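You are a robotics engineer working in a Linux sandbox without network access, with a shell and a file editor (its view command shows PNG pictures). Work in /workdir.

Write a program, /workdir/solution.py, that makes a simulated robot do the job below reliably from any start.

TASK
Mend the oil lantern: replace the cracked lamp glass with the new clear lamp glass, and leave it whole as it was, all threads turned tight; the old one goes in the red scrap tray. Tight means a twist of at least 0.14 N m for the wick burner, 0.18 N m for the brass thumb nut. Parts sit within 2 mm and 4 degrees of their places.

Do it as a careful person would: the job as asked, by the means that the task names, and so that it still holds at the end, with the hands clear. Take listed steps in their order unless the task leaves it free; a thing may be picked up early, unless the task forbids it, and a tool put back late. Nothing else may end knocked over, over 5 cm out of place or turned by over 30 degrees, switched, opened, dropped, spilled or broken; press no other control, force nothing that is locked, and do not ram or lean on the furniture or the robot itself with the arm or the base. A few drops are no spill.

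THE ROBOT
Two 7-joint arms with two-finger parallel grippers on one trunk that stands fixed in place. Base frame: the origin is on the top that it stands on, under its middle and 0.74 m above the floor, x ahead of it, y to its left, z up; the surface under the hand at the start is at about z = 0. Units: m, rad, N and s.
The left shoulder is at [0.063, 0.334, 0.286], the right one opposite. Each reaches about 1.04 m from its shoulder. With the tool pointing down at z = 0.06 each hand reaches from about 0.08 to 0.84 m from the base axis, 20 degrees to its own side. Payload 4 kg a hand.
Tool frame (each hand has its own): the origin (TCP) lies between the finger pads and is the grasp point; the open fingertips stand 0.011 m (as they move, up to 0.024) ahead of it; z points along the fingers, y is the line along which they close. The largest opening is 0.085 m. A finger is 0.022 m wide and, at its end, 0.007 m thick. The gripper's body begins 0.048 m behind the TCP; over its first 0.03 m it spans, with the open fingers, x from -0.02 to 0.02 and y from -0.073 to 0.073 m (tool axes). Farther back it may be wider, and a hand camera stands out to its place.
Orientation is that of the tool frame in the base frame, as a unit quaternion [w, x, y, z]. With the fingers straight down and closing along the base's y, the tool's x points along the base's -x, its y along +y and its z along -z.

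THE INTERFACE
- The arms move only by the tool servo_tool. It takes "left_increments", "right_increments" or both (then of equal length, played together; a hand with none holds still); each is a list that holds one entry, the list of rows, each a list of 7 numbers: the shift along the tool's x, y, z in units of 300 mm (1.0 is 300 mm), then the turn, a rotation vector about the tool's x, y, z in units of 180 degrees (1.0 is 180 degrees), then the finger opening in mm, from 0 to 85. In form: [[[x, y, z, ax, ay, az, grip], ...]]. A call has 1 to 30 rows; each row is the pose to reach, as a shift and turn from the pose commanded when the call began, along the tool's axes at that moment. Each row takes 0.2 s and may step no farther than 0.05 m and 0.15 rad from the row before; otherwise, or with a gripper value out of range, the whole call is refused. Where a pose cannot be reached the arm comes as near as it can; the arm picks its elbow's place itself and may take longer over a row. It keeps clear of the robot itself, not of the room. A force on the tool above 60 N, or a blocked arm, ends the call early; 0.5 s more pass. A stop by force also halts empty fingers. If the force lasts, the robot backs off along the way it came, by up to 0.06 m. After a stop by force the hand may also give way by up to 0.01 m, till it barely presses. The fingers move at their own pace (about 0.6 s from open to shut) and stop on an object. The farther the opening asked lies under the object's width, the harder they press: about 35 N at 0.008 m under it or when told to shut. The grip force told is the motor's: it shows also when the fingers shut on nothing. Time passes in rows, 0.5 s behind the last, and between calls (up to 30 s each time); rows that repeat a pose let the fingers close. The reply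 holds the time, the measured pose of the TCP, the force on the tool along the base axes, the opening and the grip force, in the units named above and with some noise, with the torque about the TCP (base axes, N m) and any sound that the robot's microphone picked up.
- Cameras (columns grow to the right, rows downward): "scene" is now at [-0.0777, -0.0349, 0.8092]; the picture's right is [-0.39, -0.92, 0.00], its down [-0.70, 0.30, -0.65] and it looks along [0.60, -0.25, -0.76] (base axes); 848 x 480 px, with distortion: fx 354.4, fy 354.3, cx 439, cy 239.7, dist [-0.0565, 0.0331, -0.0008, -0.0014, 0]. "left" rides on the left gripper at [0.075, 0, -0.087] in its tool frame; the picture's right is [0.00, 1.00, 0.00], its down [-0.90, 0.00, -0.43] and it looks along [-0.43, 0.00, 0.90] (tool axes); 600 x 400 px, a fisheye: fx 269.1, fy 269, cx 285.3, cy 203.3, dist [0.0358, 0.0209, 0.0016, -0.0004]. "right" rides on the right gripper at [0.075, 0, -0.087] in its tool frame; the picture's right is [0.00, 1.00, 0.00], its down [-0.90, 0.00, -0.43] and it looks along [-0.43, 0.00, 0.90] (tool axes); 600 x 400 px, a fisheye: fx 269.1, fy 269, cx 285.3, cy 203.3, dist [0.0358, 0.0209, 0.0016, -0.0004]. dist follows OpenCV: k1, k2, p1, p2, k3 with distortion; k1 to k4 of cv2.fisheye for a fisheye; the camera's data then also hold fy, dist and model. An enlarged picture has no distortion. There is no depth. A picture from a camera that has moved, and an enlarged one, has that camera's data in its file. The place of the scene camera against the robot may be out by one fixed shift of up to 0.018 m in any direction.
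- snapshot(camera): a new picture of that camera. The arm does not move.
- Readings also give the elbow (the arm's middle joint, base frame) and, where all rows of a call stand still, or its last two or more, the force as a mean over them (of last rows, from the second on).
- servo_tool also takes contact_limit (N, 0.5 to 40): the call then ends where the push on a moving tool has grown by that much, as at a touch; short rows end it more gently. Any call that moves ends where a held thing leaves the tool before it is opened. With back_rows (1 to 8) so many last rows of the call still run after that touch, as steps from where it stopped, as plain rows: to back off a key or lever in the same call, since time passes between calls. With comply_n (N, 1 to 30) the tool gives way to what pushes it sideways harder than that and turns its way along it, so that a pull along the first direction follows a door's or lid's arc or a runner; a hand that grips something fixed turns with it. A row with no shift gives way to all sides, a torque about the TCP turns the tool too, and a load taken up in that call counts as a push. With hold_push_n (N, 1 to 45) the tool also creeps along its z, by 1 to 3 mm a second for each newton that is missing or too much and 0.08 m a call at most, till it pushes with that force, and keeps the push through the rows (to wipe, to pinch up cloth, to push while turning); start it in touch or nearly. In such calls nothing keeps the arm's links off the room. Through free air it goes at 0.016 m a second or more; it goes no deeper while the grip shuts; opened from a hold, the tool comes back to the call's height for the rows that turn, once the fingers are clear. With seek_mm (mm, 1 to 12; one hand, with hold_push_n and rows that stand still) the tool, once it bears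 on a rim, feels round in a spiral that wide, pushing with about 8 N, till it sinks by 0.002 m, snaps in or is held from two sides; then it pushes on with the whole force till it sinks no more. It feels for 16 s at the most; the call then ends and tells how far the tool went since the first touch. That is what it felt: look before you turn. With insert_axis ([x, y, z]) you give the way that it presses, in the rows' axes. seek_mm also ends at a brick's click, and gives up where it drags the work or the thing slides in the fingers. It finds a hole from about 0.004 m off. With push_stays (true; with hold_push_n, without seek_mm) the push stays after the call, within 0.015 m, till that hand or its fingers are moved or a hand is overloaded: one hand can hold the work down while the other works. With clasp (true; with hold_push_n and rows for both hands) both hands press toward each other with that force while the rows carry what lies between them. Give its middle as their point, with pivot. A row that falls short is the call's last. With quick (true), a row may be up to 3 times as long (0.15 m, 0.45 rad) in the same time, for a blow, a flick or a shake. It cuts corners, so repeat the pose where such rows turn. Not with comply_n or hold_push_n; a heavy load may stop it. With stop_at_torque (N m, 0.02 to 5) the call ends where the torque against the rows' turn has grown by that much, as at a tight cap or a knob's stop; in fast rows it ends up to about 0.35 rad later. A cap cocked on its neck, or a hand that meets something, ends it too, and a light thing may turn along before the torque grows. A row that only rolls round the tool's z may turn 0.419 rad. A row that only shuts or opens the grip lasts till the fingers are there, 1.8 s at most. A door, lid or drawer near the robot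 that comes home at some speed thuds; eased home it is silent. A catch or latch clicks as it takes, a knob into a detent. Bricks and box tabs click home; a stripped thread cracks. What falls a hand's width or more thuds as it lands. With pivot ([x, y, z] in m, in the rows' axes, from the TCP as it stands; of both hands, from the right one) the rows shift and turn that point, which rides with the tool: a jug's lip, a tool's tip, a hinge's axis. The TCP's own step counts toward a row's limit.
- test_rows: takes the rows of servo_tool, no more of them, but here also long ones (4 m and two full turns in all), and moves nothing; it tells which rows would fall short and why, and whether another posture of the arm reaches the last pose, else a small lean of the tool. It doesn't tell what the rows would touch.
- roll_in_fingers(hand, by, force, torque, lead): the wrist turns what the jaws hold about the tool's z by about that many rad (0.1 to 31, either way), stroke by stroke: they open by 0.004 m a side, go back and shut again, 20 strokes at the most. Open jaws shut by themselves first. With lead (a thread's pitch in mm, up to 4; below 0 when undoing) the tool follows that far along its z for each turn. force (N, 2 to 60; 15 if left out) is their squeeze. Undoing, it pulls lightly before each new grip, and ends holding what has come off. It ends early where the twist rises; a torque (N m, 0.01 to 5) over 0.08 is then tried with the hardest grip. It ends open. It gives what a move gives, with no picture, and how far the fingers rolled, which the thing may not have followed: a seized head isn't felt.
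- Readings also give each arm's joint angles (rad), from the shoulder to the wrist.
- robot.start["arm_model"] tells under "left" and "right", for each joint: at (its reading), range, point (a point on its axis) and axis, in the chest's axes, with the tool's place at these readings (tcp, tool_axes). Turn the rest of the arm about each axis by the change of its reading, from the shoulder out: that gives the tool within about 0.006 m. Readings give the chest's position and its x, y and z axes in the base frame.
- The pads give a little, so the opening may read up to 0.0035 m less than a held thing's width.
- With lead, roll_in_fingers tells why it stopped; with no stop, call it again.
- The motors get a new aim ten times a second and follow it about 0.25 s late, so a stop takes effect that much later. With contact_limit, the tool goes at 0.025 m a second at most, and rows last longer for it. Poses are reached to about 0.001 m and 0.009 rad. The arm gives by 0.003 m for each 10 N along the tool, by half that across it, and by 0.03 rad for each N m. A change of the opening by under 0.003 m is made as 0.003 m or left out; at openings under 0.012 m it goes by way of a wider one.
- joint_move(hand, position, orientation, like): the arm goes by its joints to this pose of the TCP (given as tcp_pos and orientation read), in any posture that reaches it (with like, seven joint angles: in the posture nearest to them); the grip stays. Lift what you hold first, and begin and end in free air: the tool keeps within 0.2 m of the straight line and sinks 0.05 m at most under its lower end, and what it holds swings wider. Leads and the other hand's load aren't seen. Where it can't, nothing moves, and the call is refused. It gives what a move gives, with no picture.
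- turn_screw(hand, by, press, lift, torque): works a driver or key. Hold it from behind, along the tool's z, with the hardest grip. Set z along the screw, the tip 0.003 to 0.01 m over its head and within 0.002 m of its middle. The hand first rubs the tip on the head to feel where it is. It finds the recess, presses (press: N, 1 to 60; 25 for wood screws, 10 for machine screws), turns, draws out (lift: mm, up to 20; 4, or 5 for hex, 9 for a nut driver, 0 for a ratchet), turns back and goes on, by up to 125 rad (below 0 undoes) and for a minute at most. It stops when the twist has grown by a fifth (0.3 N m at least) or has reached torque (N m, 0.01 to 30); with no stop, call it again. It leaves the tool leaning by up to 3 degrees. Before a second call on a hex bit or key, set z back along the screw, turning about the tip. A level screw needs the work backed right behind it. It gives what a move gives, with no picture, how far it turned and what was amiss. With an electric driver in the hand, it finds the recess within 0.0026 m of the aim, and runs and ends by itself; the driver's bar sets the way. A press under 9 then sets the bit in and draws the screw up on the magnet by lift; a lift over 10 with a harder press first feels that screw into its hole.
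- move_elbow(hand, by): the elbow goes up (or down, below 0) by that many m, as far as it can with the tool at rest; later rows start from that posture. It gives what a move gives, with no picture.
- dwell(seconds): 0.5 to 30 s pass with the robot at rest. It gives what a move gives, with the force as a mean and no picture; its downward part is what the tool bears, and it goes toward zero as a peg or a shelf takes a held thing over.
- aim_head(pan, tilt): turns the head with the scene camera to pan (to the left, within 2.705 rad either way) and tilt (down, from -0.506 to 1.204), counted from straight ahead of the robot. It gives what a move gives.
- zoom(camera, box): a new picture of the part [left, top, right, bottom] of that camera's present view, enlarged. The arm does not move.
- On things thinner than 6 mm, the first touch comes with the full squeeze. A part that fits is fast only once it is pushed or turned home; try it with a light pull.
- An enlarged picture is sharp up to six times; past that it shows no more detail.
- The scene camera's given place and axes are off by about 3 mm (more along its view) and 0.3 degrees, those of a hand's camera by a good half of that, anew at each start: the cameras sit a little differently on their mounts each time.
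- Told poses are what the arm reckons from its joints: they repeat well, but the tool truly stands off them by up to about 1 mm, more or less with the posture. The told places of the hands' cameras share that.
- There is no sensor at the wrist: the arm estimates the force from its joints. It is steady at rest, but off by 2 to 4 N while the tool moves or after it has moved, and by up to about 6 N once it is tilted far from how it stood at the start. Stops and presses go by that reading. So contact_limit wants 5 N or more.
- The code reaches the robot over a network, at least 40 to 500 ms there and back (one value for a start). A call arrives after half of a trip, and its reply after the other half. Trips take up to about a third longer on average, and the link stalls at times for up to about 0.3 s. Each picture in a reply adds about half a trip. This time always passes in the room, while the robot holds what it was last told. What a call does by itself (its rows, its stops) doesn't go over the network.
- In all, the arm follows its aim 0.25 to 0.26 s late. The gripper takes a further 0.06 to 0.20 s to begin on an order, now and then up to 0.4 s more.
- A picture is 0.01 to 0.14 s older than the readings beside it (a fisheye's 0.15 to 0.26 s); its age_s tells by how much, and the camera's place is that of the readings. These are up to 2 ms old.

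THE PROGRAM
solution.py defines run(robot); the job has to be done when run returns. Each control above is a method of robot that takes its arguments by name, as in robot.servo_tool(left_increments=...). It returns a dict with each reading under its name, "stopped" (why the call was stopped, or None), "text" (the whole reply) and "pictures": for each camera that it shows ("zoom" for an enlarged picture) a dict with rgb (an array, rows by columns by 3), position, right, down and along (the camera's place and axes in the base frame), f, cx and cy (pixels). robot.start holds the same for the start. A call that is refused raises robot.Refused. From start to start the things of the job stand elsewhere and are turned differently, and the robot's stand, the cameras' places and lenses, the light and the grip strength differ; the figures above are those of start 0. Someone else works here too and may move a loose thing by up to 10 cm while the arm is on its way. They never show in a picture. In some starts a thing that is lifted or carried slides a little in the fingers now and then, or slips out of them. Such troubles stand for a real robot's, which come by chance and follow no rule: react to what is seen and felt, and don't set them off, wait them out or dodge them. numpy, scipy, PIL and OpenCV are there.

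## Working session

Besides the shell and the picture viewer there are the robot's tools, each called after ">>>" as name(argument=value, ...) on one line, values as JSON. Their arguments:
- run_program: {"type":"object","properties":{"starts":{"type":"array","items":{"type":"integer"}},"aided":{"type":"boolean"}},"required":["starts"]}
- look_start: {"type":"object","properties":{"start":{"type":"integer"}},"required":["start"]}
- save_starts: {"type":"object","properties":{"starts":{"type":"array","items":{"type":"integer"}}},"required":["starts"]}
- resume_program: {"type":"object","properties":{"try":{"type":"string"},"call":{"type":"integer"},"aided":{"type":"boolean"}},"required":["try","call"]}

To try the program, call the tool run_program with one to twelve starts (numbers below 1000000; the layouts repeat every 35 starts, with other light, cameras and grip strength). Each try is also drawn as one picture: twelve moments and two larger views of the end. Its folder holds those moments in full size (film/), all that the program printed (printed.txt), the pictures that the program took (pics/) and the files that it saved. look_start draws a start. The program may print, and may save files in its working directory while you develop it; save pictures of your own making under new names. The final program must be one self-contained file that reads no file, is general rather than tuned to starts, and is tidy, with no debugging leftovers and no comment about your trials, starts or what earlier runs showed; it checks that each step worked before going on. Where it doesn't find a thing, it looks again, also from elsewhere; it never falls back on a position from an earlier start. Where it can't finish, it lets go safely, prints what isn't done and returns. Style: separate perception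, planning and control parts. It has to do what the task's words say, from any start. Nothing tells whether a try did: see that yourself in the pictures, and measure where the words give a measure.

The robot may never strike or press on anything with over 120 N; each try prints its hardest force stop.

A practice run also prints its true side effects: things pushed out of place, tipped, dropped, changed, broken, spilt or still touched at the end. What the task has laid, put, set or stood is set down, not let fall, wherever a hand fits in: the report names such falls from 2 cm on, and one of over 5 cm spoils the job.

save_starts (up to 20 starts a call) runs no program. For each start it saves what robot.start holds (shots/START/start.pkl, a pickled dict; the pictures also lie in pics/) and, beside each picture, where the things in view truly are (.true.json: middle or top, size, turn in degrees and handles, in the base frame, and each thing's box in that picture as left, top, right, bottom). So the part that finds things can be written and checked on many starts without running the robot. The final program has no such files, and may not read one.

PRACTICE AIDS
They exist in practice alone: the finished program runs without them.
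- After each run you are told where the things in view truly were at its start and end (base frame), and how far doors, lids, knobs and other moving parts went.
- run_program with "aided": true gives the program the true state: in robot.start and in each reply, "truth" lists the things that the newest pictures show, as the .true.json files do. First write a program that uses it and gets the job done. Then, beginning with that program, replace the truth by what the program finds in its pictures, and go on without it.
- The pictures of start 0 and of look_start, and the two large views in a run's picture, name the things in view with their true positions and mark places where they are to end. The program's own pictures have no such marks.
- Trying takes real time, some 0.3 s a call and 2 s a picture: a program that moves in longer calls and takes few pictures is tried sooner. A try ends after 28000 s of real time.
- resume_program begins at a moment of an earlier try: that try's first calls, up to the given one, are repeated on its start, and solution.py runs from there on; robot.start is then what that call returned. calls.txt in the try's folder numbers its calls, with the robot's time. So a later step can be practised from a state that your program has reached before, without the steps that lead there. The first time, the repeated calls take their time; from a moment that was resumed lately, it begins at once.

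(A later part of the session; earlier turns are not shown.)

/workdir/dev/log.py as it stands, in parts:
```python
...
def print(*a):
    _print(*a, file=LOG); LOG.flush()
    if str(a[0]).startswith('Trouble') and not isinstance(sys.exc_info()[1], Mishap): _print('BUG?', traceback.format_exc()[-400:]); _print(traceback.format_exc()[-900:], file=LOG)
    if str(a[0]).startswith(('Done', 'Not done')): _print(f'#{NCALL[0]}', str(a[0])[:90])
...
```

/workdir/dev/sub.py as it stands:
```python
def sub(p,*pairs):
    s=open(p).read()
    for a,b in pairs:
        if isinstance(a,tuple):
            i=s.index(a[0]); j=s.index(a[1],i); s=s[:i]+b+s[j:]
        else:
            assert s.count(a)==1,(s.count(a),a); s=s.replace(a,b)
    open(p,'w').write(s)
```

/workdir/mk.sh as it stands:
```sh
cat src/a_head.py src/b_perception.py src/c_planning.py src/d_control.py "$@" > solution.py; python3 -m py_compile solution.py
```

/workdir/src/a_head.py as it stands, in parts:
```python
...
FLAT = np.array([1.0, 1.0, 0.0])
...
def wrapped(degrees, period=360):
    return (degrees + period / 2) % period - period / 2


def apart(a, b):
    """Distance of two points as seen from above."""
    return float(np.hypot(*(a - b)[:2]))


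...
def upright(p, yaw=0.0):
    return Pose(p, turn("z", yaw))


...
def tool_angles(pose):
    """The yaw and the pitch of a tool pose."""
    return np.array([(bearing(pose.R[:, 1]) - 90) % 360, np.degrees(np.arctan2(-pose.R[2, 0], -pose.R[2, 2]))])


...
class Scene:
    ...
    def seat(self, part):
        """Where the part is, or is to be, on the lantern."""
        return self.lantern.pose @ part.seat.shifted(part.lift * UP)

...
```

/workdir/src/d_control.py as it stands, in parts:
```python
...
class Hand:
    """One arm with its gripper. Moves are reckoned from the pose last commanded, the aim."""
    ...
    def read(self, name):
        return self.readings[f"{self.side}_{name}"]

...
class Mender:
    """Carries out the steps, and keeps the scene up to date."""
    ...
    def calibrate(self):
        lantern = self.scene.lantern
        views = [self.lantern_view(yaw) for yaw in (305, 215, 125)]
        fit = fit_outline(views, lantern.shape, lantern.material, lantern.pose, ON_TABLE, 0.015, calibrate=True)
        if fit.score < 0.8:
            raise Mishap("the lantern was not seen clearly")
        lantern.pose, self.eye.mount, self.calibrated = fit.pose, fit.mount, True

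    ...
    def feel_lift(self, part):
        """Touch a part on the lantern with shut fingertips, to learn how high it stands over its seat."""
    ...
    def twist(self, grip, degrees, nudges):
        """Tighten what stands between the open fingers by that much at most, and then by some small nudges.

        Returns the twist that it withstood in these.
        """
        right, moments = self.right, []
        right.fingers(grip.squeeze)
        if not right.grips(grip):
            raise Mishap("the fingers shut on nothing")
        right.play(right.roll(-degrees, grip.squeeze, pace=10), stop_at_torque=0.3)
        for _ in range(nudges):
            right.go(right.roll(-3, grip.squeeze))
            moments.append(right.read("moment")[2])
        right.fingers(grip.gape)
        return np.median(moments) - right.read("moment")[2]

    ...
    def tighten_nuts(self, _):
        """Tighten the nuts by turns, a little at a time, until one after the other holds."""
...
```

>>> run_program(starts=[121,122,123,124,125,126,127,129,131,135,136,151])

```text
start 121: the program ran to its end; ended at 923 s after 473 calls; force stops 0; side effects: none; picture: runs/034_start121/film.png
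truly, at the start (base frame, m): clear lamp glass middle [0.391, -0.115, 0.045], turned 11.0 degrees; lantern hood middle [0.559, -0.262, 0.149], turned 135.0 degrees; brass thumb nut middle [0.593, -0.296, 0.147], turned 135.0 degrees; brass thumb nut middle [0.524, -0.227, 0.147], turned 135.0 degrees; cracked lamp glass middle [0.559, -0.262, 0.081], turned 135.0 degrees; red scrap tray top [0.707, -0.382, 0.004], turned 135.0 degrees; lantern leaflet middle [0.414, -0.426, 0.133], turned 136.0 degrees; lantern tank middle [0.559, -0.262, 0.071], turned 135.0 degrees; notched end panel middle [0.258, 0.039, 0.092], turned 135.0 degrees; notched end panel middle [0.216, -0.003, 0.092], turned 135.0 degrees; red scrap tray middle [0.707, -0.382, 0.015], turned 135.0 degrees; clear wide panel middle [0.173, -0.046, 0.092], turned 135.0 degrees
truly, at the end (base frame, m): clear lamp glass middle [0.557, -0.261, 0.081], turned -59.0 degrees; lantern hood middle [0.557, -0.261, 0.149], turned 133.0 degrees; wick burner middle [0.556, -0.261, 0.052], turned 133.0 degrees; brass thumb nut middle [0.59, -0.297, 0.147], turned 160.0 degrees; brass thumb nut middle [0.523, -0.225, 0.147], turned 111.0 degrees; cracked lamp glass middle [0.708, -0.382, 0.049], turned -135.0 degrees; red scrap tray top [0.707, -0.382, 0.004], turned 135.0 degrees; lantern leaflet middle [0.414, -0.426, 0.133], turned 136.0 degrees; lantern tank middle [0.556, -0.261, 0.071], turned 133.0 degrees; red scrap tray middle [0.707, -0.382, 0.015], turned 135.0 degrees; notched end panel middle [0.258, 0.039, 0.092], turned 135.0 degrees
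Done: the lantern is mended, and the cracked glass is in the scrap tray.

start 122: the program ran to its end; ended at 1021 s after 587 calls; force stops 0; side effects: none; picture: runs/034_start122/film.png
truly, at the start (base frame, m): clear lamp glass middle [0.617, -0.159, 0.045], turned -179.0 degrees; lantern hood middle [0.559, -0.262, 0.149], turned 135.0 degrees; brass thumb nut middle [0.593, -0.296, 0.147], turned 135.0 degrees; brass thumb nut middle [0.524, -0.227, 0.147], turned 135.0 degrees; cracked lamp glass middle [0.559, -0.262, 0.081], turned 135.0 degrees; red scrap tray top [0.707, -0.382, 0.004], turned 135.0 degrees; lantern leaflet middle [0.47, -0.5, 0.133], turned 140.0 degrees; notched end panel middle [0.258, 0.039, 0.092], turned 135.0 degrees; notched end panel middle [0.216, -0.003, 0.092], turned 135.0 degrees; lantern tank middle [0.559, -0.262, 0.071], turned 135.0 degrees; clear wide panel middle [0.173, -0.046, 0.092], turned 135.0 degrees
truly, at the end (base frame, m): clear lamp glass middle [0.554, -0.255, 0.081], turned 105.0 degrees; lantern hood middle [0.555, -0.256, 0.149], turned 127.0 degrees; wick burner middle [0.555, -0.255, 0.052], turned 127.0 degrees; brass thumb nut middle [0.584, -0.295, 0.147], turned -47.0 degrees; brass thumb nut middle [0.525, -0.216, 0.147], turned 164.0 degrees; cracked lamp glass middle [0.708, -0.378, 0.049], turned -134.0 degrees; red scrap tray top [0.707, -0.382, 0.004], turned 135.0 degrees; lantern tank middle [0.555, -0.255, 0.071], turned 127.0 degrees; lantern leaflet middle [0.47, -0.5, 0.133], turned 140.0 degrees; red scrap tray middle [0.707, -0.382, 0.015], turned 135.0 degrees; notched end panel middle [0.258, 0.039, 0.092], turned 135.0 degrees
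Done: the lantern is mended, and the cracked glass is in the scrap tray.

start 123: the program ran to its end; ended at 945 s after 519 calls; force stops 0; side effects: none; picture: runs/034_start123/film.png
truly, at the start (base frame, m): clear lamp glass middle [0.629, -0.157, 0.045], turned -114.0 degrees; lantern hood middle [0.559, -0.262, 0.149], turned 135.0 degrees; brass thumb nut middle [0.593, -0.296, 0.147], turned 135.0 degrees; brass thumb nut middle [0.524, -0.227, 0.147], turned 135.0 degrees; cracked lamp glass middle [0.559, -0.262, 0.081], turned 135.0 degrees; red scrap tray top [0.707, -0.382, 0.004], turned 135.0 degrees; lantern leaflet middle [0.36, -0.485, 0.133], turned 129.0 degrees; notched end panel middle [0.258, 0.039, 0.092], turned 135.0 degrees; notched end panel middle [0.216, -0.003, 0.092], turned 135.0 degrees; clear wide panel middle [0.173, -0.046, 0.092], turned 135.0 degrees
truly, at the end (base frame, m): clear lamp glass middle [0.556, -0.263, 0.081], turned 177.0 degrees; lantern hood middle [0.556, -0.263, 0.149], turned 134.0 degrees; wick burner middle [0.557, -0.263, 0.052], turned 134.0 degrees; brass thumb nut middle [0.591, -0.298, 0.147], turned 138.0 degrees; brass thumb nut middle [0.523, -0.227, 0.147], turned 120.0 degrees; cracked lamp glass middle [0.705, -0.379, 0.049], turned -135.0 degrees; red scrap tray top [0.707, -0.382, 0.004], turned 135.0 degrees; lantern tank middle [0.557, -0.263, 0.071], turned 134.0 degrees; lantern leaflet middle [0.36, -0.485, 0.133], turned 129.0 degrees; red scrap tray middle [0.707, -0.382, 0.015], turned 135.0 degrees; notched end panel middle [0.258, 0.039, 0.092], turned 135.0 degrees
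Done: the lantern is mended, and the cracked glass is in the scrap tray.

start 124: the program ran to its end; ended at 918 s after 515 calls; force stops 0; side effects: none; picture: runs/034_start124/film.png
truly, at the start (base frame, m): clear lamp glass middle [0.443, -0.202, 0.045], turned 130.0 degrees; lantern hood middle [0.559, -0.262, 0.149], turned 135.0 degrees; brass thumb nut middle [0.593, -0.296, 0.147], turned 135.0 degrees; brass thumb nut middle [0.524, -0.227, 0.147], turned 135.0 degrees; cracked lamp glass middle [0.559, -0.262, 0.081], turned 135.0 degrees; red scrap tray top [0.707, -0.382, 0.004], turned 135.0 degrees; lantern leaflet middle [0.349, -0.376, 0.133], turned 130.0 degrees; notched end panel middle [0.258, 0.039, 0.092], turned 135.0 degrees; notched end panel middle [0.216, -0.004, 0.092], turned 135.0 degrees; clear wide panel middle [0.173, -0.046, 0.092], turned 135.0 degrees; lantern tank middle [0.559, -0.262, 0.071], turned 135.0 degrees; clear wide panel middle [0.131, -0.088, 0.092], turned 135.0 degrees; grooved post middle [0.127, 0.103, 0.104], turned 135.0 degrees
truly, at the end (base frame, m): clear lamp glass middle [0.556, -0.261, 0.081], turned 36.0 degrees; lantern hood middle [0.557, -0.261, 0.149], turned 131.0 degrees; wick burner middle [0.556, -0.261, 0.052], turned 131.0 degrees; brass thumb nut middle [0.588, -0.297, 0.147], turned 141.0 degrees; brass thumb nut middle [0.523, -0.224, 0.147], turned -94.0 degrees; cracked lamp glass middle [0.706, -0.384, 0.049], turned -135.0 degrees; red scrap tray top [0.707, -0.382, 0.004], turned 135.0 degrees; lantern leaflet middle [0.349, -0.376, 0.133], turned 130.0 degrees; lantern tank middle [0.556, -0.261, 0.071], turned 131.0 degrees; red scrap tray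 middle [0.707, -0.382, 0.015], turned 135.0 degrees; notched end panel middle [0.258, 0.039, 0.092], turned 135.0 degrees
Trouble: the fingers met something
Done: the lantern is mended, and the cracked glass is in the scrap tray.

start 125: the program ran to its end; ended at 994 s after 627 calls; force stops 0; side effects: none; picture: runs/034_start125/film.png
truly, at the start (base frame, m): clear lamp glass middle [0.449, -0.098, 0.045], turned -107.0 degrees; lantern hood middle [0.559, -0.262, 0.149], turned 135.0 degrees; brass thumb nut middle [0.593, -0.296, 0.147], turned 135.0 degrees; brass thumb nut middle [0.524, -0.227, 0.147], turned 135.0 degrees; cracked lamp glass middle [0.559, -0.262, 0.081], turned 135.0 degrees; red scrap tray top [0.707, -0.382, 0.004], turned 135.0 degrees; lantern tank middle [0.559, -0.262, 0.071], turned 135.0 degrees; notched end panel middle [0.258, 0.039, 0.092], turned 135.0 degrees; lantern leaflet middle [0.43, -0.469, 0.133], turned 119.0 degrees; notched end panel middle [0.216, -0.003, 0.092], turned 135.0 degrees; clear wide panel middle [0.173, -0.046, 0.092], turned 135.0 degrees; clear wide panel middle [0.131, -0.088, 0.092], turned 135.0 degrees
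truly, at the end (base frame, m): clear lamp glass middle [0.557, -0.262, 0.081], turned -175.0 degrees; lantern hood middle [0.558, -0.263, 0.149], turned -46.0 degrees; wick burner middle [0.558, -0.263, 0.052], turned 135.0 degrees; brass thumb nut middle [0.592, -0.297, 0.147], turned -86.0 degrees; brass thumb nut middle [0.523, -0.228, 0.147], turned 130.0 degrees; cracked lamp glass middle [0.707, -0.383, 0.049], turned -135.0 degrees; red scrap tray top [0.707, -0.382, 0.004], turned 135.0 degrees; lantern tank middle [0.558, -0.263, 0.071], turned 135.0 degrees; lantern leaflet middle [0.43, -0.469, 0.133], turned 119.0 degrees; red scrap tray middle [0.707, -0.382, 0.015], turned 135.0 degrees; notched end panel middle [0.258, 0.039, 0.092], turned 135.0 degrees
Trouble: the right arm was stopped: stopped in row 6 (right hand): the held thing left the tool; the commanded pose is now the measured one
Done: the lantern is mended, and the cracked glass is in the scrap tray.

start 126: the program ran to its end; ended at 1805 s after 1030 calls; force stops 0; side effects: none; picture: runs/034_start126/film.png
truly, at the start (base frame, m): clear lamp glass middle [0.474, -0.099, 0.045], turned 125.0 degrees; lantern hood middle [0.559, -0.262, 0.149], turned 135.0 degrees; brass thumb nut middle [0.593, -0.296, 0.147], turned 135.0 degrees; brass thumb nut middle [0.524, -0.227, 0.147], turned 135.0 degrees; cracked lamp glass middle [0.559, -0.262, 0.081], turned 135.0 degrees; red scrap tray top [0.707, -0.382, 0.004], turned 135.0 degrees; lantern leaflet middle [0.453, -0.523, 0.133], turned 142.0 degrees; lantern tank middle [0.559, -0.262, 0.071], turned 135.0 degrees; notched end panel middle [0.258, 0.039, 0.092], turned 135.0 degrees; notched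 end panel middle [0.216, -0.003, 0.092], turned 135.0 degrees; clear wide panel middle [0.173, -0.046, 0.092], turned 135.0 degrees; red scrap tray middle [0.707, -0.382, 0.015], turned 135.0 degrees
truly, at the end (base frame, m): clear lamp glass middle [0.56, -0.267, 0.081], turned 61.0 degrees; lantern hood middle [0.56, -0.267, 0.149], turned 138.0 degrees; wick burner middle [0.561, -0.267, 0.052], turned 138.0 degrees; brass thumb nut middle [0.597, -0.3, 0.147], turned 75.0 degrees; brass thumb nut middle [0.524, -0.234, 0.147], turned 130.0 degrees; cracked lamp glass middle [0.706, -0.383, 0.049], turned -135.0 degrees; red scrap tray top [0.707, -0.382, 0.004], turned 135.0 degrees; lantern tank middle [0.561, -0.267, 0.071], turned 138.0 degrees; lantern leaflet middle [0.453, -0.523, 0.133], turned 142.0 degrees; red scrap tray middle [0.707, -0.382, 0.015], turned 135.0 degrees; notched end panel middle [0.258, 0.039, 0.092], turned 135.0 degrees
Trouble: the right arm was stopped: stopped in row 4 (right hand): the held thing left the tool; the commanded pose is now the measured one
Trouble: the thumb nuts did not get tight evenly
Trouble: the thumb nut does not run down
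Done: the lantern is mended, and the cracked glass is in the scrap tray.

start 127: the program ran to its end; ended at 973 s after 496 calls; force stops 0; side effects: none; picture: runs/034_start127/film.png
truly, at the start (base frame, m): clear lamp glass middle [0.499, -0.1, 0.045], turned -144.0 degrees; lantern hood middle [0.559, -0.262, 0.149], turned 135.0 degrees; brass thumb nut middle [0.593, -0.296, 0.147], turned 135.0 degrees; brass thumb nut middle [0.524, -0.227, 0.147], turned 135.0 degrees; cracked lamp glass middle [0.559, -0.262, 0.081], turned 135.0 degrees; red scrap tray top [0.707, -0.382, 0.004], turned 135.0 degrees; lantern leaflet middle [0.354, -0.365, 0.133], turned 133.0 degrees; notched end panel middle [0.258, 0.039, 0.092], turned 135.0 degrees; notched end panel middle [0.216, -0.003, 0.092], turned 135.0 degrees; clear wide panel middle [0.173, -0.046, 0.092], turned 135.0 degrees; grooved post middle [0.127, 0.103, 0.104], turned 135.0 degrees; lantern tank middle [0.559, -0.262, 0.071], turned 135.0 degrees; clear wide panel middle [0.131, -0.088, 0.092], turned 135.0 degrees
truly, at the end (base frame, m): clear lamp glass middle [0.556, -0.262, 0.081], turned 147.0 degrees; lantern hood middle [0.557, -0.262, 0.149], turned 132.0 degrees; wick burner middle [0.557, -0.262, 0.052], turned 133.0 degrees; brass thumb nut middle [0.59, -0.298, 0.147], turned 60.0 degrees; brass thumb nut middle [0.524, -0.226, 0.147], turned 115.0 degrees; cracked lamp glass middle [0.706, -0.382, 0.049], turned -135.0 degrees; red scrap tray top [0.707, -0.382, 0.004], turned 135.0 degrees; lantern leaflet middle [0.354, -0.365, 0.133], turned 133.0 degrees; lantern tank middle [0.557, -0.262, 0.071], turned 133.0 degrees; red scrap tray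 middle [0.707, -0.382, 0.015], turned 135.0 degrees; notched end panel middle [0.258, 0.039, 0.092], turned 135.0 degrees
Done: the lantern is mended, and the cracked glass is in the scrap tray.

start 129: the program ran to its end; ended at 987 s after 510 calls; force stops 0; side effects: none; picture: runs/034_start129/film.png
truly, at the start (base frame, m): clear lamp glass middle [0.421, -0.21, 0.045], turned -124.0 degrees; lantern hood middle [0.559, -0.262, 0.149], turned 135.0 degrees; brass thumb nut middle [0.593, -0.296, 0.147], turned 135.0 degrees; brass thumb nut middle [0.524, -0.227, 0.147], turned 135.0 degrees; cracked lamp glass middle [0.559, -0.262, 0.081], turned 135.0 degrees; red scrap tray top [0.707, -0.382, 0.004], turned 135.0 degrees; lantern leaflet middle [0.321, -0.34, 0.133], turned 131.0 degrees; notched end panel middle [0.258, 0.039, 0.092], turned 135.0 degrees; lantern tank middle [0.559, -0.262, 0.071], turned 135.0 degrees; notched end panel middle [0.216, -0.003, 0.092], turned 135.0 degrees; clear wide panel middle [0.173, -0.046, 0.092], turned 135.0 degrees
truly, at the end (base frame, m): clear lamp glass middle [0.557, -0.261, 0.081], turned 144.0 degrees; lantern hood middle [0.557, -0.261, 0.149], turned 132.0 degrees; wick burner middle [0.557, -0.261, 0.052], turned 133.0 degrees; brass thumb nut middle [0.59, -0.297, 0.147], turned 149.0 degrees; brass thumb nut middle [0.524, -0.225, 0.147], turned -114.0 degrees; cracked lamp glass middle [0.706, -0.382, 0.049], turned -135.0 degrees; red scrap tray top [0.707, -0.382, 0.004], turned 135.0 degrees; lantern tank middle [0.557, -0.261, 0.071], turned 133.0 degrees; lantern leaflet middle [0.321, -0.34, 0.133], turned 131.0 degrees; red scrap tray middle [0.707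, -0.382, 0.015], turned 135.0 degrees; notched end panel middle [0.258, 0.039, 0.092], turned 135.0 degrees
Done: the lantern is mended, and the cracked glass is in the scrap tray.

start 131: the program ran to its end; ended at 1741 s after 1001 calls; force stops 0; side effects: none; picture: runs/034_start131/film.png
truly, at the start (base frame, m): clear lamp glass middle [0.459, -0.143, 0.045], turned -11.0 degrees; lantern hood middle [0.559, -0.262, 0.149], turned 135.0 degrees; brass thumb nut middle [0.593, -0.296, 0.147], turned 135.0 degrees; brass thumb nut middle [0.524, -0.227, 0.147], turned 135.0 degrees; cracked lamp glass middle [0.559, -0.262, 0.081], turned 135.0 degrees; red scrap tray top [0.707, -0.382, 0.004], turned 135.0 degrees; lantern tank middle [0.559, -0.262, 0.071], turned 135.0 degrees; notched end panel middle [0.258, 0.039, 0.092], turned 135.0 degrees; notched end panel middle [0.216, -0.003, 0.092], turned 135.0 degrees; lantern leaflet middle [0.478, -0.484, 0.133], turned 136.0 degrees; clear wide panel middle [0.173, -0.046, 0.092], turned 135.0 degrees; clear wide panel middle [0.131, -0.088, 0.092], turned 135.0 degrees
truly, at the end (base frame, m): clear lamp glass middle [0.558, -0.265, 0.081], turned -80.0 degrees; lantern hood middle [0.558, -0.265, 0.149], turned 134.0 degrees; wick burner middle [0.558, -0.264, 0.052], turned 134.0 degrees; brass thumb nut middle [0.592, -0.3, 0.147], turned 17.0 degrees; brass thumb nut middle [0.524, -0.229, 0.147], turned 121.0 degrees; cracked lamp glass middle [0.706, -0.382, 0.049], turned -135.0 degrees; red scrap tray top [0.707, -0.382, 0.004], turned 135.0 degrees; lantern leaflet middle [0.478, -0.484, 0.133], turned 136.0 degrees; lantern tank middle [0.558, -0.264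, 0.071], turned 134.0 degrees; red scrap tray middle [0.707, -0.382, 0.015], turned 135.0 degrees; notched end panel middle [0.258, 0.039, 0.092], turned 135.0 degrees
Trouble: the thumb nuts did not get tight evenly
Trouble: the thumb nut does not run down
Done: the lantern is mended, and the cracked glass is in the scrap tray.

start 135: the program ran to its end; ended at 1049 s after 606 calls; force stops 0; side effects: none; picture: runs/034_start135/film.png
truly, at the start (base frame, m): clear lamp glass middle [0.515, -0.148, 0.045], turned 75.0 degrees; lantern hood middle [0.594, -0.297, 0.149], turned 135.0 degrees; brass thumb nut middle [0.629, -0.332, 0.147], turned 135.0 degrees; brass thumb nut middle [0.559, -0.262, 0.147], turned 135.0 degrees; cracked lamp glass middle [0.594, -0.297, 0.081], turned 135.0 degrees; red scrap tray top [0.743, -0.417, 0.004], turned 135.0 degrees; lantern leaflet middle [0.375, -0.455, 0.133], turned 120.0 degrees; notched end panel middle [0.293, 0.004, 0.092], turned 135.0 degrees; notched end panel middle [0.251, -0.039, 0.092], turned 135.0 degrees; lantern tank middle [0.594, -0.297, 0.071], turned 135.0 degrees; clear wide panel middle [0.209, -0.081, 0.092], turned 135.0 degrees; clear wide panel middle [0.166, -0.124, 0.092], turned 135.0 degrees
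truly, at the end (base frame, m): clear lamp glass middle [0.593, -0.296, 0.081], turned 6.0 degrees; lantern hood middle [0.593, -0.297, 0.149], turned 133.0 degrees; wick burner middle [0.593, -0.296, 0.052], turned 133.0 degrees; brass thumb nut middle [0.626, -0.332, 0.147], turned -175.0 degrees; brass thumb nut middle [0.56, -0.261, 0.147], turned -149.0 degrees; cracked lamp glass middle [0.742, -0.416, 0.049], turned -135.0 degrees; red scrap tray top [0.743, -0.417, 0.004], turned 135.0 degrees; lantern tank middle [0.593, -0.296, 0.071], turned 133.0 degrees; lantern leaflet middle [0.375, -0.455, 0.133], turned 120.0 degrees; red scrap tray middle [0.743, -0.417, 0.015], turned 135.0 degrees; notched end panel middle [0.293, 0.004, 0.092], turned 135.0 degrees
Trouble: the thumb nut is not where it was
Done: the lantern is mended, and the cracked glass is in the scrap tray.

start 136: the program ran to its end; ended at 1299 s after 703 calls; force stops 0; side effects: none; picture: runs/034_start136/film.png
truly, at the start (base frame, m): clear lamp glass middle [0.552, -0.181, 0.045], turned -39.0 degrees; lantern hood middle [0.594, -0.297, 0.149], turned 135.0 degrees; brass thumb nut middle [0.629, -0.332, 0.147], turned 135.0 degrees; brass thumb nut middle [0.559, -0.262, 0.147], turned 135.0 degrees; cracked lamp glass middle [0.594, -0.297, 0.081], turned 135.0 degrees; red scrap tray top [0.742, -0.417, 0.004], turned 135.0 degrees; lantern leaflet middle [0.433, -0.447, 0.133], turned 128.0 degrees; notched end panel middle [0.293, 0.004, 0.092], turned 135.0 degrees; notched end panel middle [0.251, -0.039, 0.092], turned 135.0 degrees; clear wide panel middle [0.209, -0.081, 0.092], turned 135.0 degrees; lantern tank middle [0.594, -0.297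, 0.071], turned 135.0 degrees; grooved post middle [0.162, 0.067, 0.104], turned 135.0 degrees
truly, at the end (base frame, m): clear lamp glass middle [0.593, -0.296, 0.081], turned -131.0 degrees; lantern hood middle [0.593, -0.297, 0.149], turned 132.0 degrees; wick burner middle [0.593, -0.297, 0.052], turned 133.0 degrees; brass thumb nut middle [0.626, -0.333, 0.147], turned 88.0 degrees; brass thumb nut middle [0.56, -0.261, 0.147], turned 75.0 degrees; cracked lamp glass middle [0.742, -0.418, 0.049], turned -135.0 degrees; red scrap tray top [0.742, -0.417, 0.004], turned 135.0 degrees; lantern leaflet middle [0.433, -0.447, 0.133], turned 128.0 degrees; lantern tank middle [0.593, -0.297, 0.071], turned 133.0 degrees; red scrap tray middle [0.742, -0.417, 0.015], turned 135.0 degrees; notched end panel middle [0.293, 0.004, 0.092], turned 135.0 degrees
Done: the lantern is mended, and the cracked glass is in the scrap tray.

start 151: the program ran to its end; ended at 1119 s after 611 calls; force stops 0; side effects: none; picture: runs/034_start151/film.png
truly, at the start (base frame, m): clear lamp glass middle [0.516, -0.167, 0.045], turned -26.0 degrees; lantern hood middle [0.594, -0.297, 0.149], turned 135.0 degrees; brass thumb nut middle [0.629, -0.332, 0.147], turned 135.0 degrees; brass thumb nut middle [0.559, -0.262, 0.147], turned 135.0 degrees; cracked lamp glass middle [0.594, -0.297, 0.081], turned 135.0 degrees; red scrap tray top [0.743, -0.417, 0.004], turned 135.0 degrees; lantern leaflet middle [0.461, -0.442, 0.133], turned 133.0 degrees; notched end panel middle [0.293, 0.004, 0.092], turned 135.0 degrees; notched end panel middle [0.251, -0.039, 0.092], turned 135.0 degrees; clear wide panel middle [0.209, -0.081, 0.092],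 turned 135.0 degrees; grooved post middle [0.162, 0.067, 0.104], turned 135.0 degrees; clear wide panel middle [0.166, -0.124, 0.092], turned 135.0 degrees
truly, at the end (base frame, m): clear lamp glass middle [0.594, -0.298, 0.081], turned -94.0 degrees; lantern hood middle [0.595, -0.298, 0.149], turned 134.0 degrees; wick burner middle [0.594, -0.298, 0.052], turned 134.0 degrees; brass thumb nut middle [0.628, -0.333, 0.147], turned -66.0 degrees; brass thumb nut middle [0.559, -0.263, 0.147], turned 147.0 degrees; cracked lamp glass middle [0.742, -0.417, 0.049], turned -135.0 degrees; red scrap tray top [0.743, -0.417, 0.004], turned 135.0 degrees; lantern leaflet middle [0.461, -0.442, 0.133], turned 133.0 degrees; lantern tank middle [0.594, -0.298, 0.071], turned 134.0 degrees; red scrap tray middle [0.743, -0.417, 0.015], turned 135.0 degrees; notched end panel middle [0.293, 0.004, 0.092], turned 135.0 degrees
Trouble: the thumb nut is not in the fingers
Done: the lantern is mended, and the cracked glass is in the scrap tray.
```

```bash
cd /workdir && cp solution.py old/solution_034.py; for s in 129 131; do echo $s; awk '$4!="servo_tool" && $1>380{printf "%s:%s ",$1,substr($4,1,4)}' runs/034_start$s/calls.txt | cut -c1-420; echo; done
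```

```text
129
507:zoom 508:test 510:snap 

131
659:test 662:snap 663:test 665:snap 666:test 668:snap 670:snap 675:zoom 739:test 742:snap 743:test 745:snap 746:test 748:snap 750:snap 755:zoom 783:test 786:snap 788:zoom 795:zoom 816:zoom 817:test 819:snap 821:zoom 822:test 828:zoom 831:snap 832:zoom 862:zoom 868:zoom 998:zoom 999:test 1001:snap 
```

```bash
cd /workdir && for s in 129 131; do echo $s; awk '$4!="servo_tool" && $1>330 && $1<400{printf "%s:%s ",$1,substr($4,1,4)}' runs/034_start$s/calls.txt | cut -c1-420; echo; done; ls runs/034_start129/pics | tail -8; cat runs/034_start129/pics/$(ls runs/034_start129/pics | grep zoom.json | tail -2 | head -1) | tr -d ' \n' | cut -c1-500
```

```text
129
358:zoom 364:zoom 

131
346:zoom 352:zoom 

406_zoom.json
406_zoom.png
413_zoom.json
413_zoom.png
560_zoom.json
560_zoom.png
563_right.json
563_right.png
{"position":[0.5873,-0.2333,0.3571],"right":[0.6761,-0.7368,-0.0002],"down":[-0.6649,-0.6103,0.4306],"along":[-0.3174,-0.291,-0.9025],"f":752.5,"cx":302.7,"cy":551.6,"age_s":0.171}
```

```bash
cd /workdir && cat > dev/probe3.py <<'EOF'


def run(robot):
    def truth():
        ts = []
        for c in ("right", "left"):
            t = robot.snapshot(camera=c)["truth"]; ts += t.get("things", t) if isinstance(t, dict) else t
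        return [t for t in ts if "centre" in t]
    robot.start["pictures"] = {c: robot.snapshot(camera=c)["pictures"][c] for c in ("scene", "left", "right")}
    m = Mender(robot); s = m.scene; right = m.right
    s.old_glass.state, s.new_glass.state, s.steadied = "scrapped", "fitted", True
    k = next(t for t in truth() if "tank" in t["name"]); s.lantern.pose = upright(np.array(k["centre"]) * FLAT, k["yaw"])
    m.calibrate()
    for nut in s.nuts: m.feel_lift(nut)
    print([round(1000 * n.lift, 2) for n in s.nuts])
    log = []; _call = Hand.call
    def call(self, tool, **kw):
        r = _call(self, tool, **kw); log.append((round(tool_angles(self.pose)[0]), round(100 * self.read("moment")[2])))
        if "heard" in r["text"]: print([l for l in r["text"].split("\n") if "heard" in l])
        return r
    Hand.call = call; _twist = Mender.twist; count = [0]
    def twist(self, *a, **kw):
        log.clear(); v = _twist(self, *a, **kw); ts = truth(); h = next(t for t in ts if "hood" in t["name"])
        ns = [min((t for t in ts if "nut" in t["name"]), key=lambda t: apart(np.array(t["centre"]), s.seat(n).p)) for n in s.nuts]
        print(f"by {log[0][0] - log[-1][0]}", [z for _, z in log[1:]], f"{v:.2f}", [round(wrapped(h["yaw"] - n["yaw"])) for n in ns], h["tilt"])
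        count[0] += 1
        return v
    Mender.twist = twist
    try: m.tighten_nuts(None)
    except Mishap as e: print(e)
    print([round(1000 * n.lift, 2) for n in s.nuts])
EOF
sh mk.sh dev/probe3.py
```

```text
(no output)
```

>>> resume_program(try="034_start129", call=364, aided=true)

```text
start 129: the program ran to its end; ended at 1102 s after 257 calls; force stops 0; side effects: ln tank is still touched; picture: runs/035_start129/film.png
truly, at the start (base frame, m): clear lamp glass middle [0.421, -0.21, 0.045], turned -124.0 degrees; lantern hood middle [0.559, -0.262, 0.149], turned 135.0 degrees; brass thumb nut middle [0.593, -0.296, 0.147], turned 135.0 degrees; brass thumb nut middle [0.524, -0.227, 0.147], turned 135.0 degrees; cracked lamp glass middle [0.559, -0.262, 0.081], turned 135.0 degrees; red scrap tray top [0.707, -0.382, 0.004], turned 135.0 degrees; lantern leaflet middle [0.321, -0.34, 0.133], turned 131.0 degrees; notched end panel middle [0.258, 0.039, 0.092], turned 135.0 degrees; lantern tank middle [0.559, -0.262, 0.071], turned 135.0 degrees; notched end panel middle [0.216, -0.003, 0.092], turned 135.0 degrees; clear wide panel middle [0.173, -0.046, 0.092], turned 135.0 degrees
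truly, at the end (base frame, m): clear lamp glass middle [0.557, -0.261, 0.081], turned 144.0 degrees; lantern hood middle [0.558, -0.261, 0.149], turned 132.0 degrees; wick burner middle [0.557, -0.261, 0.052], turned 133.0 degrees; brass thumb nut middle [0.59, -0.297, 0.147], turned 111.0 degrees; brass thumb nut middle [0.524, -0.225, 0.147], turned -79.0 degrees; cracked lamp glass middle [0.706, -0.382, 0.049], turned -135.0 degrees; red scrap tray top [0.707, -0.382, 0.004], turned 135.0 degrees; lantern tank middle [0.557, -0.261, 0.071], turned 133.0 degrees; red scrap tray middle [0.707, -0.382, 0.015], turned 135.0 degrees; lantern leaflet middle [0.321, -0.34, 0.133], turned 131.0 degrees; notched end panel middle [0.258, 0.039, 0.092], turned 135.0 degrees; notched end panel middle [0.216, -0.003, 0.092], turned 135.0 degrees; clear wide panel middle [0.173, -0.046, 0.092], turned 135.0 degrees; clear wide panel middle [0.131, -0.088, 0.092], turned 135.0 degrees
[np.float64(0.6), np.float64(0.6)]
by 141 [13, 21, 24, 23, 19, 17, 15, 11, 8] 0.11 [169, -118] 0
by 141 [13, 19, 27, 21, 23, 20, 28, 34, 31] -0.08 [169, 23] 0
by 141 [20, 16, 19, 19, 17, 11, 16, 11, 10] 0.06 [-49, 24] 0
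by 141 [13, 16, 17, 17, 15, 17, 11, 22, 12] 0.05 [-50, 164] 0
by 82 [0, 50, 45, 41, 44, 30, 17, 11, -1] 0.42 [19, 165] 0
by 29 [1, 28, 24, 28, 26, 29, 30, 32, 6] 0.22 [18, -174] 0
by 22 [4, 59, 45, 37, 25, 23, 40, 47, 9] 0.31 [19, -174] 0
by 37 [-12, 43, 43, 36, 38, 47, 55, 43, 12] 0.31 [19, -152] 0
by 25 [1, 42, 36, 38, 38, 47, 53, 56, 19] 0.23 [20, -152] 0
by 31 [-6, 43, 42, 31, 28, 22, 29, 48, 11] 0.20 [20, -151] 0
by 22 [0, 48, 48, 42, 41, 38, 40, 41, 14] 0.27 [20, -151] 0
by 29 [12, 54, 65, 52, 53, 41, 32, 42, 22] 0.30 [20, -150] 0
by 22 [10, 55, 49, 45, 34, 39, 57, 56, 25] 0.24 [21, -150] 0
by 32 [-18, 37, 36, 27, 15, 17, 28, 30, 2] 0.26 [21, -149] 0
[np.float64(-0.3), np.float64(-0.3)]
```

>>> resume_program(try="034_start131", call=352, aided=true)

```text
start 131: the program ran to its end; ended at 1072 s after 278 calls; force stops 0; side effects: ln tank is still touched; picture: runs/036_start131/film.png
truly, at the start (base frame, m): clear lamp glass middle [0.459, -0.143, 0.045], turned -11.0 degrees; lantern hood middle [0.559, -0.262, 0.149], turned 135.0 degrees; brass thumb nut middle [0.593, -0.296, 0.147], turned 135.0 degrees; brass thumb nut middle [0.524, -0.227, 0.147], turned 135.0 degrees; cracked lamp glass middle [0.559, -0.262, 0.081], turned 135.0 degrees; red scrap tray top [0.707, -0.382, 0.004], turned 135.0 degrees; lantern tank middle [0.559, -0.262, 0.071], turned 135.0 degrees; notched end panel middle [0.258, 0.039, 0.092], turned 135.0 degrees; notched end panel middle [0.216, -0.003, 0.092], turned 135.0 degrees; lantern leaflet middle [0.478, -0.484, 0.133], turned 136.0 degrees; clear wide panel middle [0.173, -0.046, 0.092], turned 135.0 degrees; clear wide panel middle [0.131, -0.088, 0.092], turned 135.0 degrees
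truly, at the end (base frame, m): clear lamp glass middle [0.557, -0.262, 0.081], turned -81.0 degrees; lantern hood middle [0.557, -0.262, 0.149], turned 132.0 degrees; wick burner middle [0.557, -0.261, 0.052], turned 132.0 degrees; brass thumb nut middle [0.59, -0.297, 0.147], turned 123.0 degrees; brass thumb nut middle [0.524, -0.225, 0.147], turned 92.0 degrees; cracked lamp glass middle [0.706, -0.382, 0.049], turned -135.0 degrees; red scrap tray top [0.707, -0.382, 0.004], turned 135.0 degrees; lantern tank middle [0.557, -0.261, 0.071], turned 132.0 degrees; red scrap tray middle [0.707, -0.382, 0.015], turned 135.0 degrees; lantern leaflet middle [0.478, -0.484, 0.133], turned 136.0 degrees; notched end panel middle [0.258, 0.039, 0.092], turned 135.0 degrees; notched end panel middle [0.216, -0.003, 0.092], turned 135.0 degrees; clear wide panel middle [0.173, -0.046, 0.092], turned 135.0 degrees; clear wide panel middle [0.131, -0.088, 0.092], turned 135.0 degrees
[np.float64(0.1), np.float64(0.3)]
by 141 [1, 26, 14, 21, 16, 11, 3, 3, 10] 0.04 [49, 179] 0
by 141 [-4, 15, -6, -1, -9, 14, -3, -1, 12] -0.13 [-170, 179] 0
by 141 [10, 11, -2, 20, 6, 22, 7, 0, -1] 0.08 [-170, -40] 0
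by 141 [16, -15, 5, 5, 10, 13, -6, 5, 13] -0.08 [-30, -40] 0
by 104 [-7, 48, 37, 34, 22, 17, 18, 25, 7] 0.18 [-31, 37] 0
by 40 [4, 20, 34, 43, 39, 26, 20, 10, -2] 0.28 [-5, 37] 0
by 38 [-2, 45, 47, 29, 26, 18, 13, 15, -11] 0.37 [-5, 37] 0
by 25 [-20, 35, 44, 22, 20, 38, 19, 26, 15] 0.11 [6, 37] 0
by 44 [-19, 32, 42, 20, 4, 29, 36, 31, -8] 0.39 [6, 38] 0
by 30 [-9, 47, 46, 36, 29, 27, 28, 43, 15] 0.21 [8, 38] 0
by 23 [-41, 37, 30, 22, 11, 20, 34, 51, 22] 0.08 [8, 39] 0
by 24 [-43, 22, 35, 47, 41, 37, 22, 26, 0] 0.35 [8, 39] 0
by 23 [-14, 39, 8, 22, 4, 24, 41, 38, -1] 0.25 [8, 39] 0
by 27 [-15, 37, 44, 38, 14, 12, 19, 0, -9] 0.28 [9, 39] 0
by 43 [-21, 46, 33, 21, 30, 29, 23, 39, 2] 0.28 [9, 40] 0
[np.float64(-0.6), np.float64(-0.9)]
```

```bash
cd /workdir && sh mk.sh && cmp solution.py old/solution_034.py && echo restored
```

```text
restored
```

```bash
cd /workdir && python3 - <<'EOF'
exec(open('dev/sub.py').read())
sub('src/d_control.py',
('''        Returns the twist that it withstood in these.
''','''        Returns the twist that it withstood: the second highest reading, since slipping fingers bite only at times.
'''),
('np.median(moments) - right','sorted(moments)[-2] - right'))
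EOF
sh mk.sh; awk 'length>120' solution.py; diff old/solution_034.py solution.py; tail -2 solution.py; rm -rf runs/030_*/pics runs/034_*/pics runs/034_*/film
```

```text
1438c1438
<         Returns the twist that it withstood in these.
---
>         Returns the twist that it withstood: the second highest reading, since slipping fingers bite only at times.
1449c1449
<         return np.median(moments) - right.read("moment")[2]
---
>         return sorted(moments)[-2] - right.read("moment")[2]
def run(robot):
    Mender(robot).mend()
```

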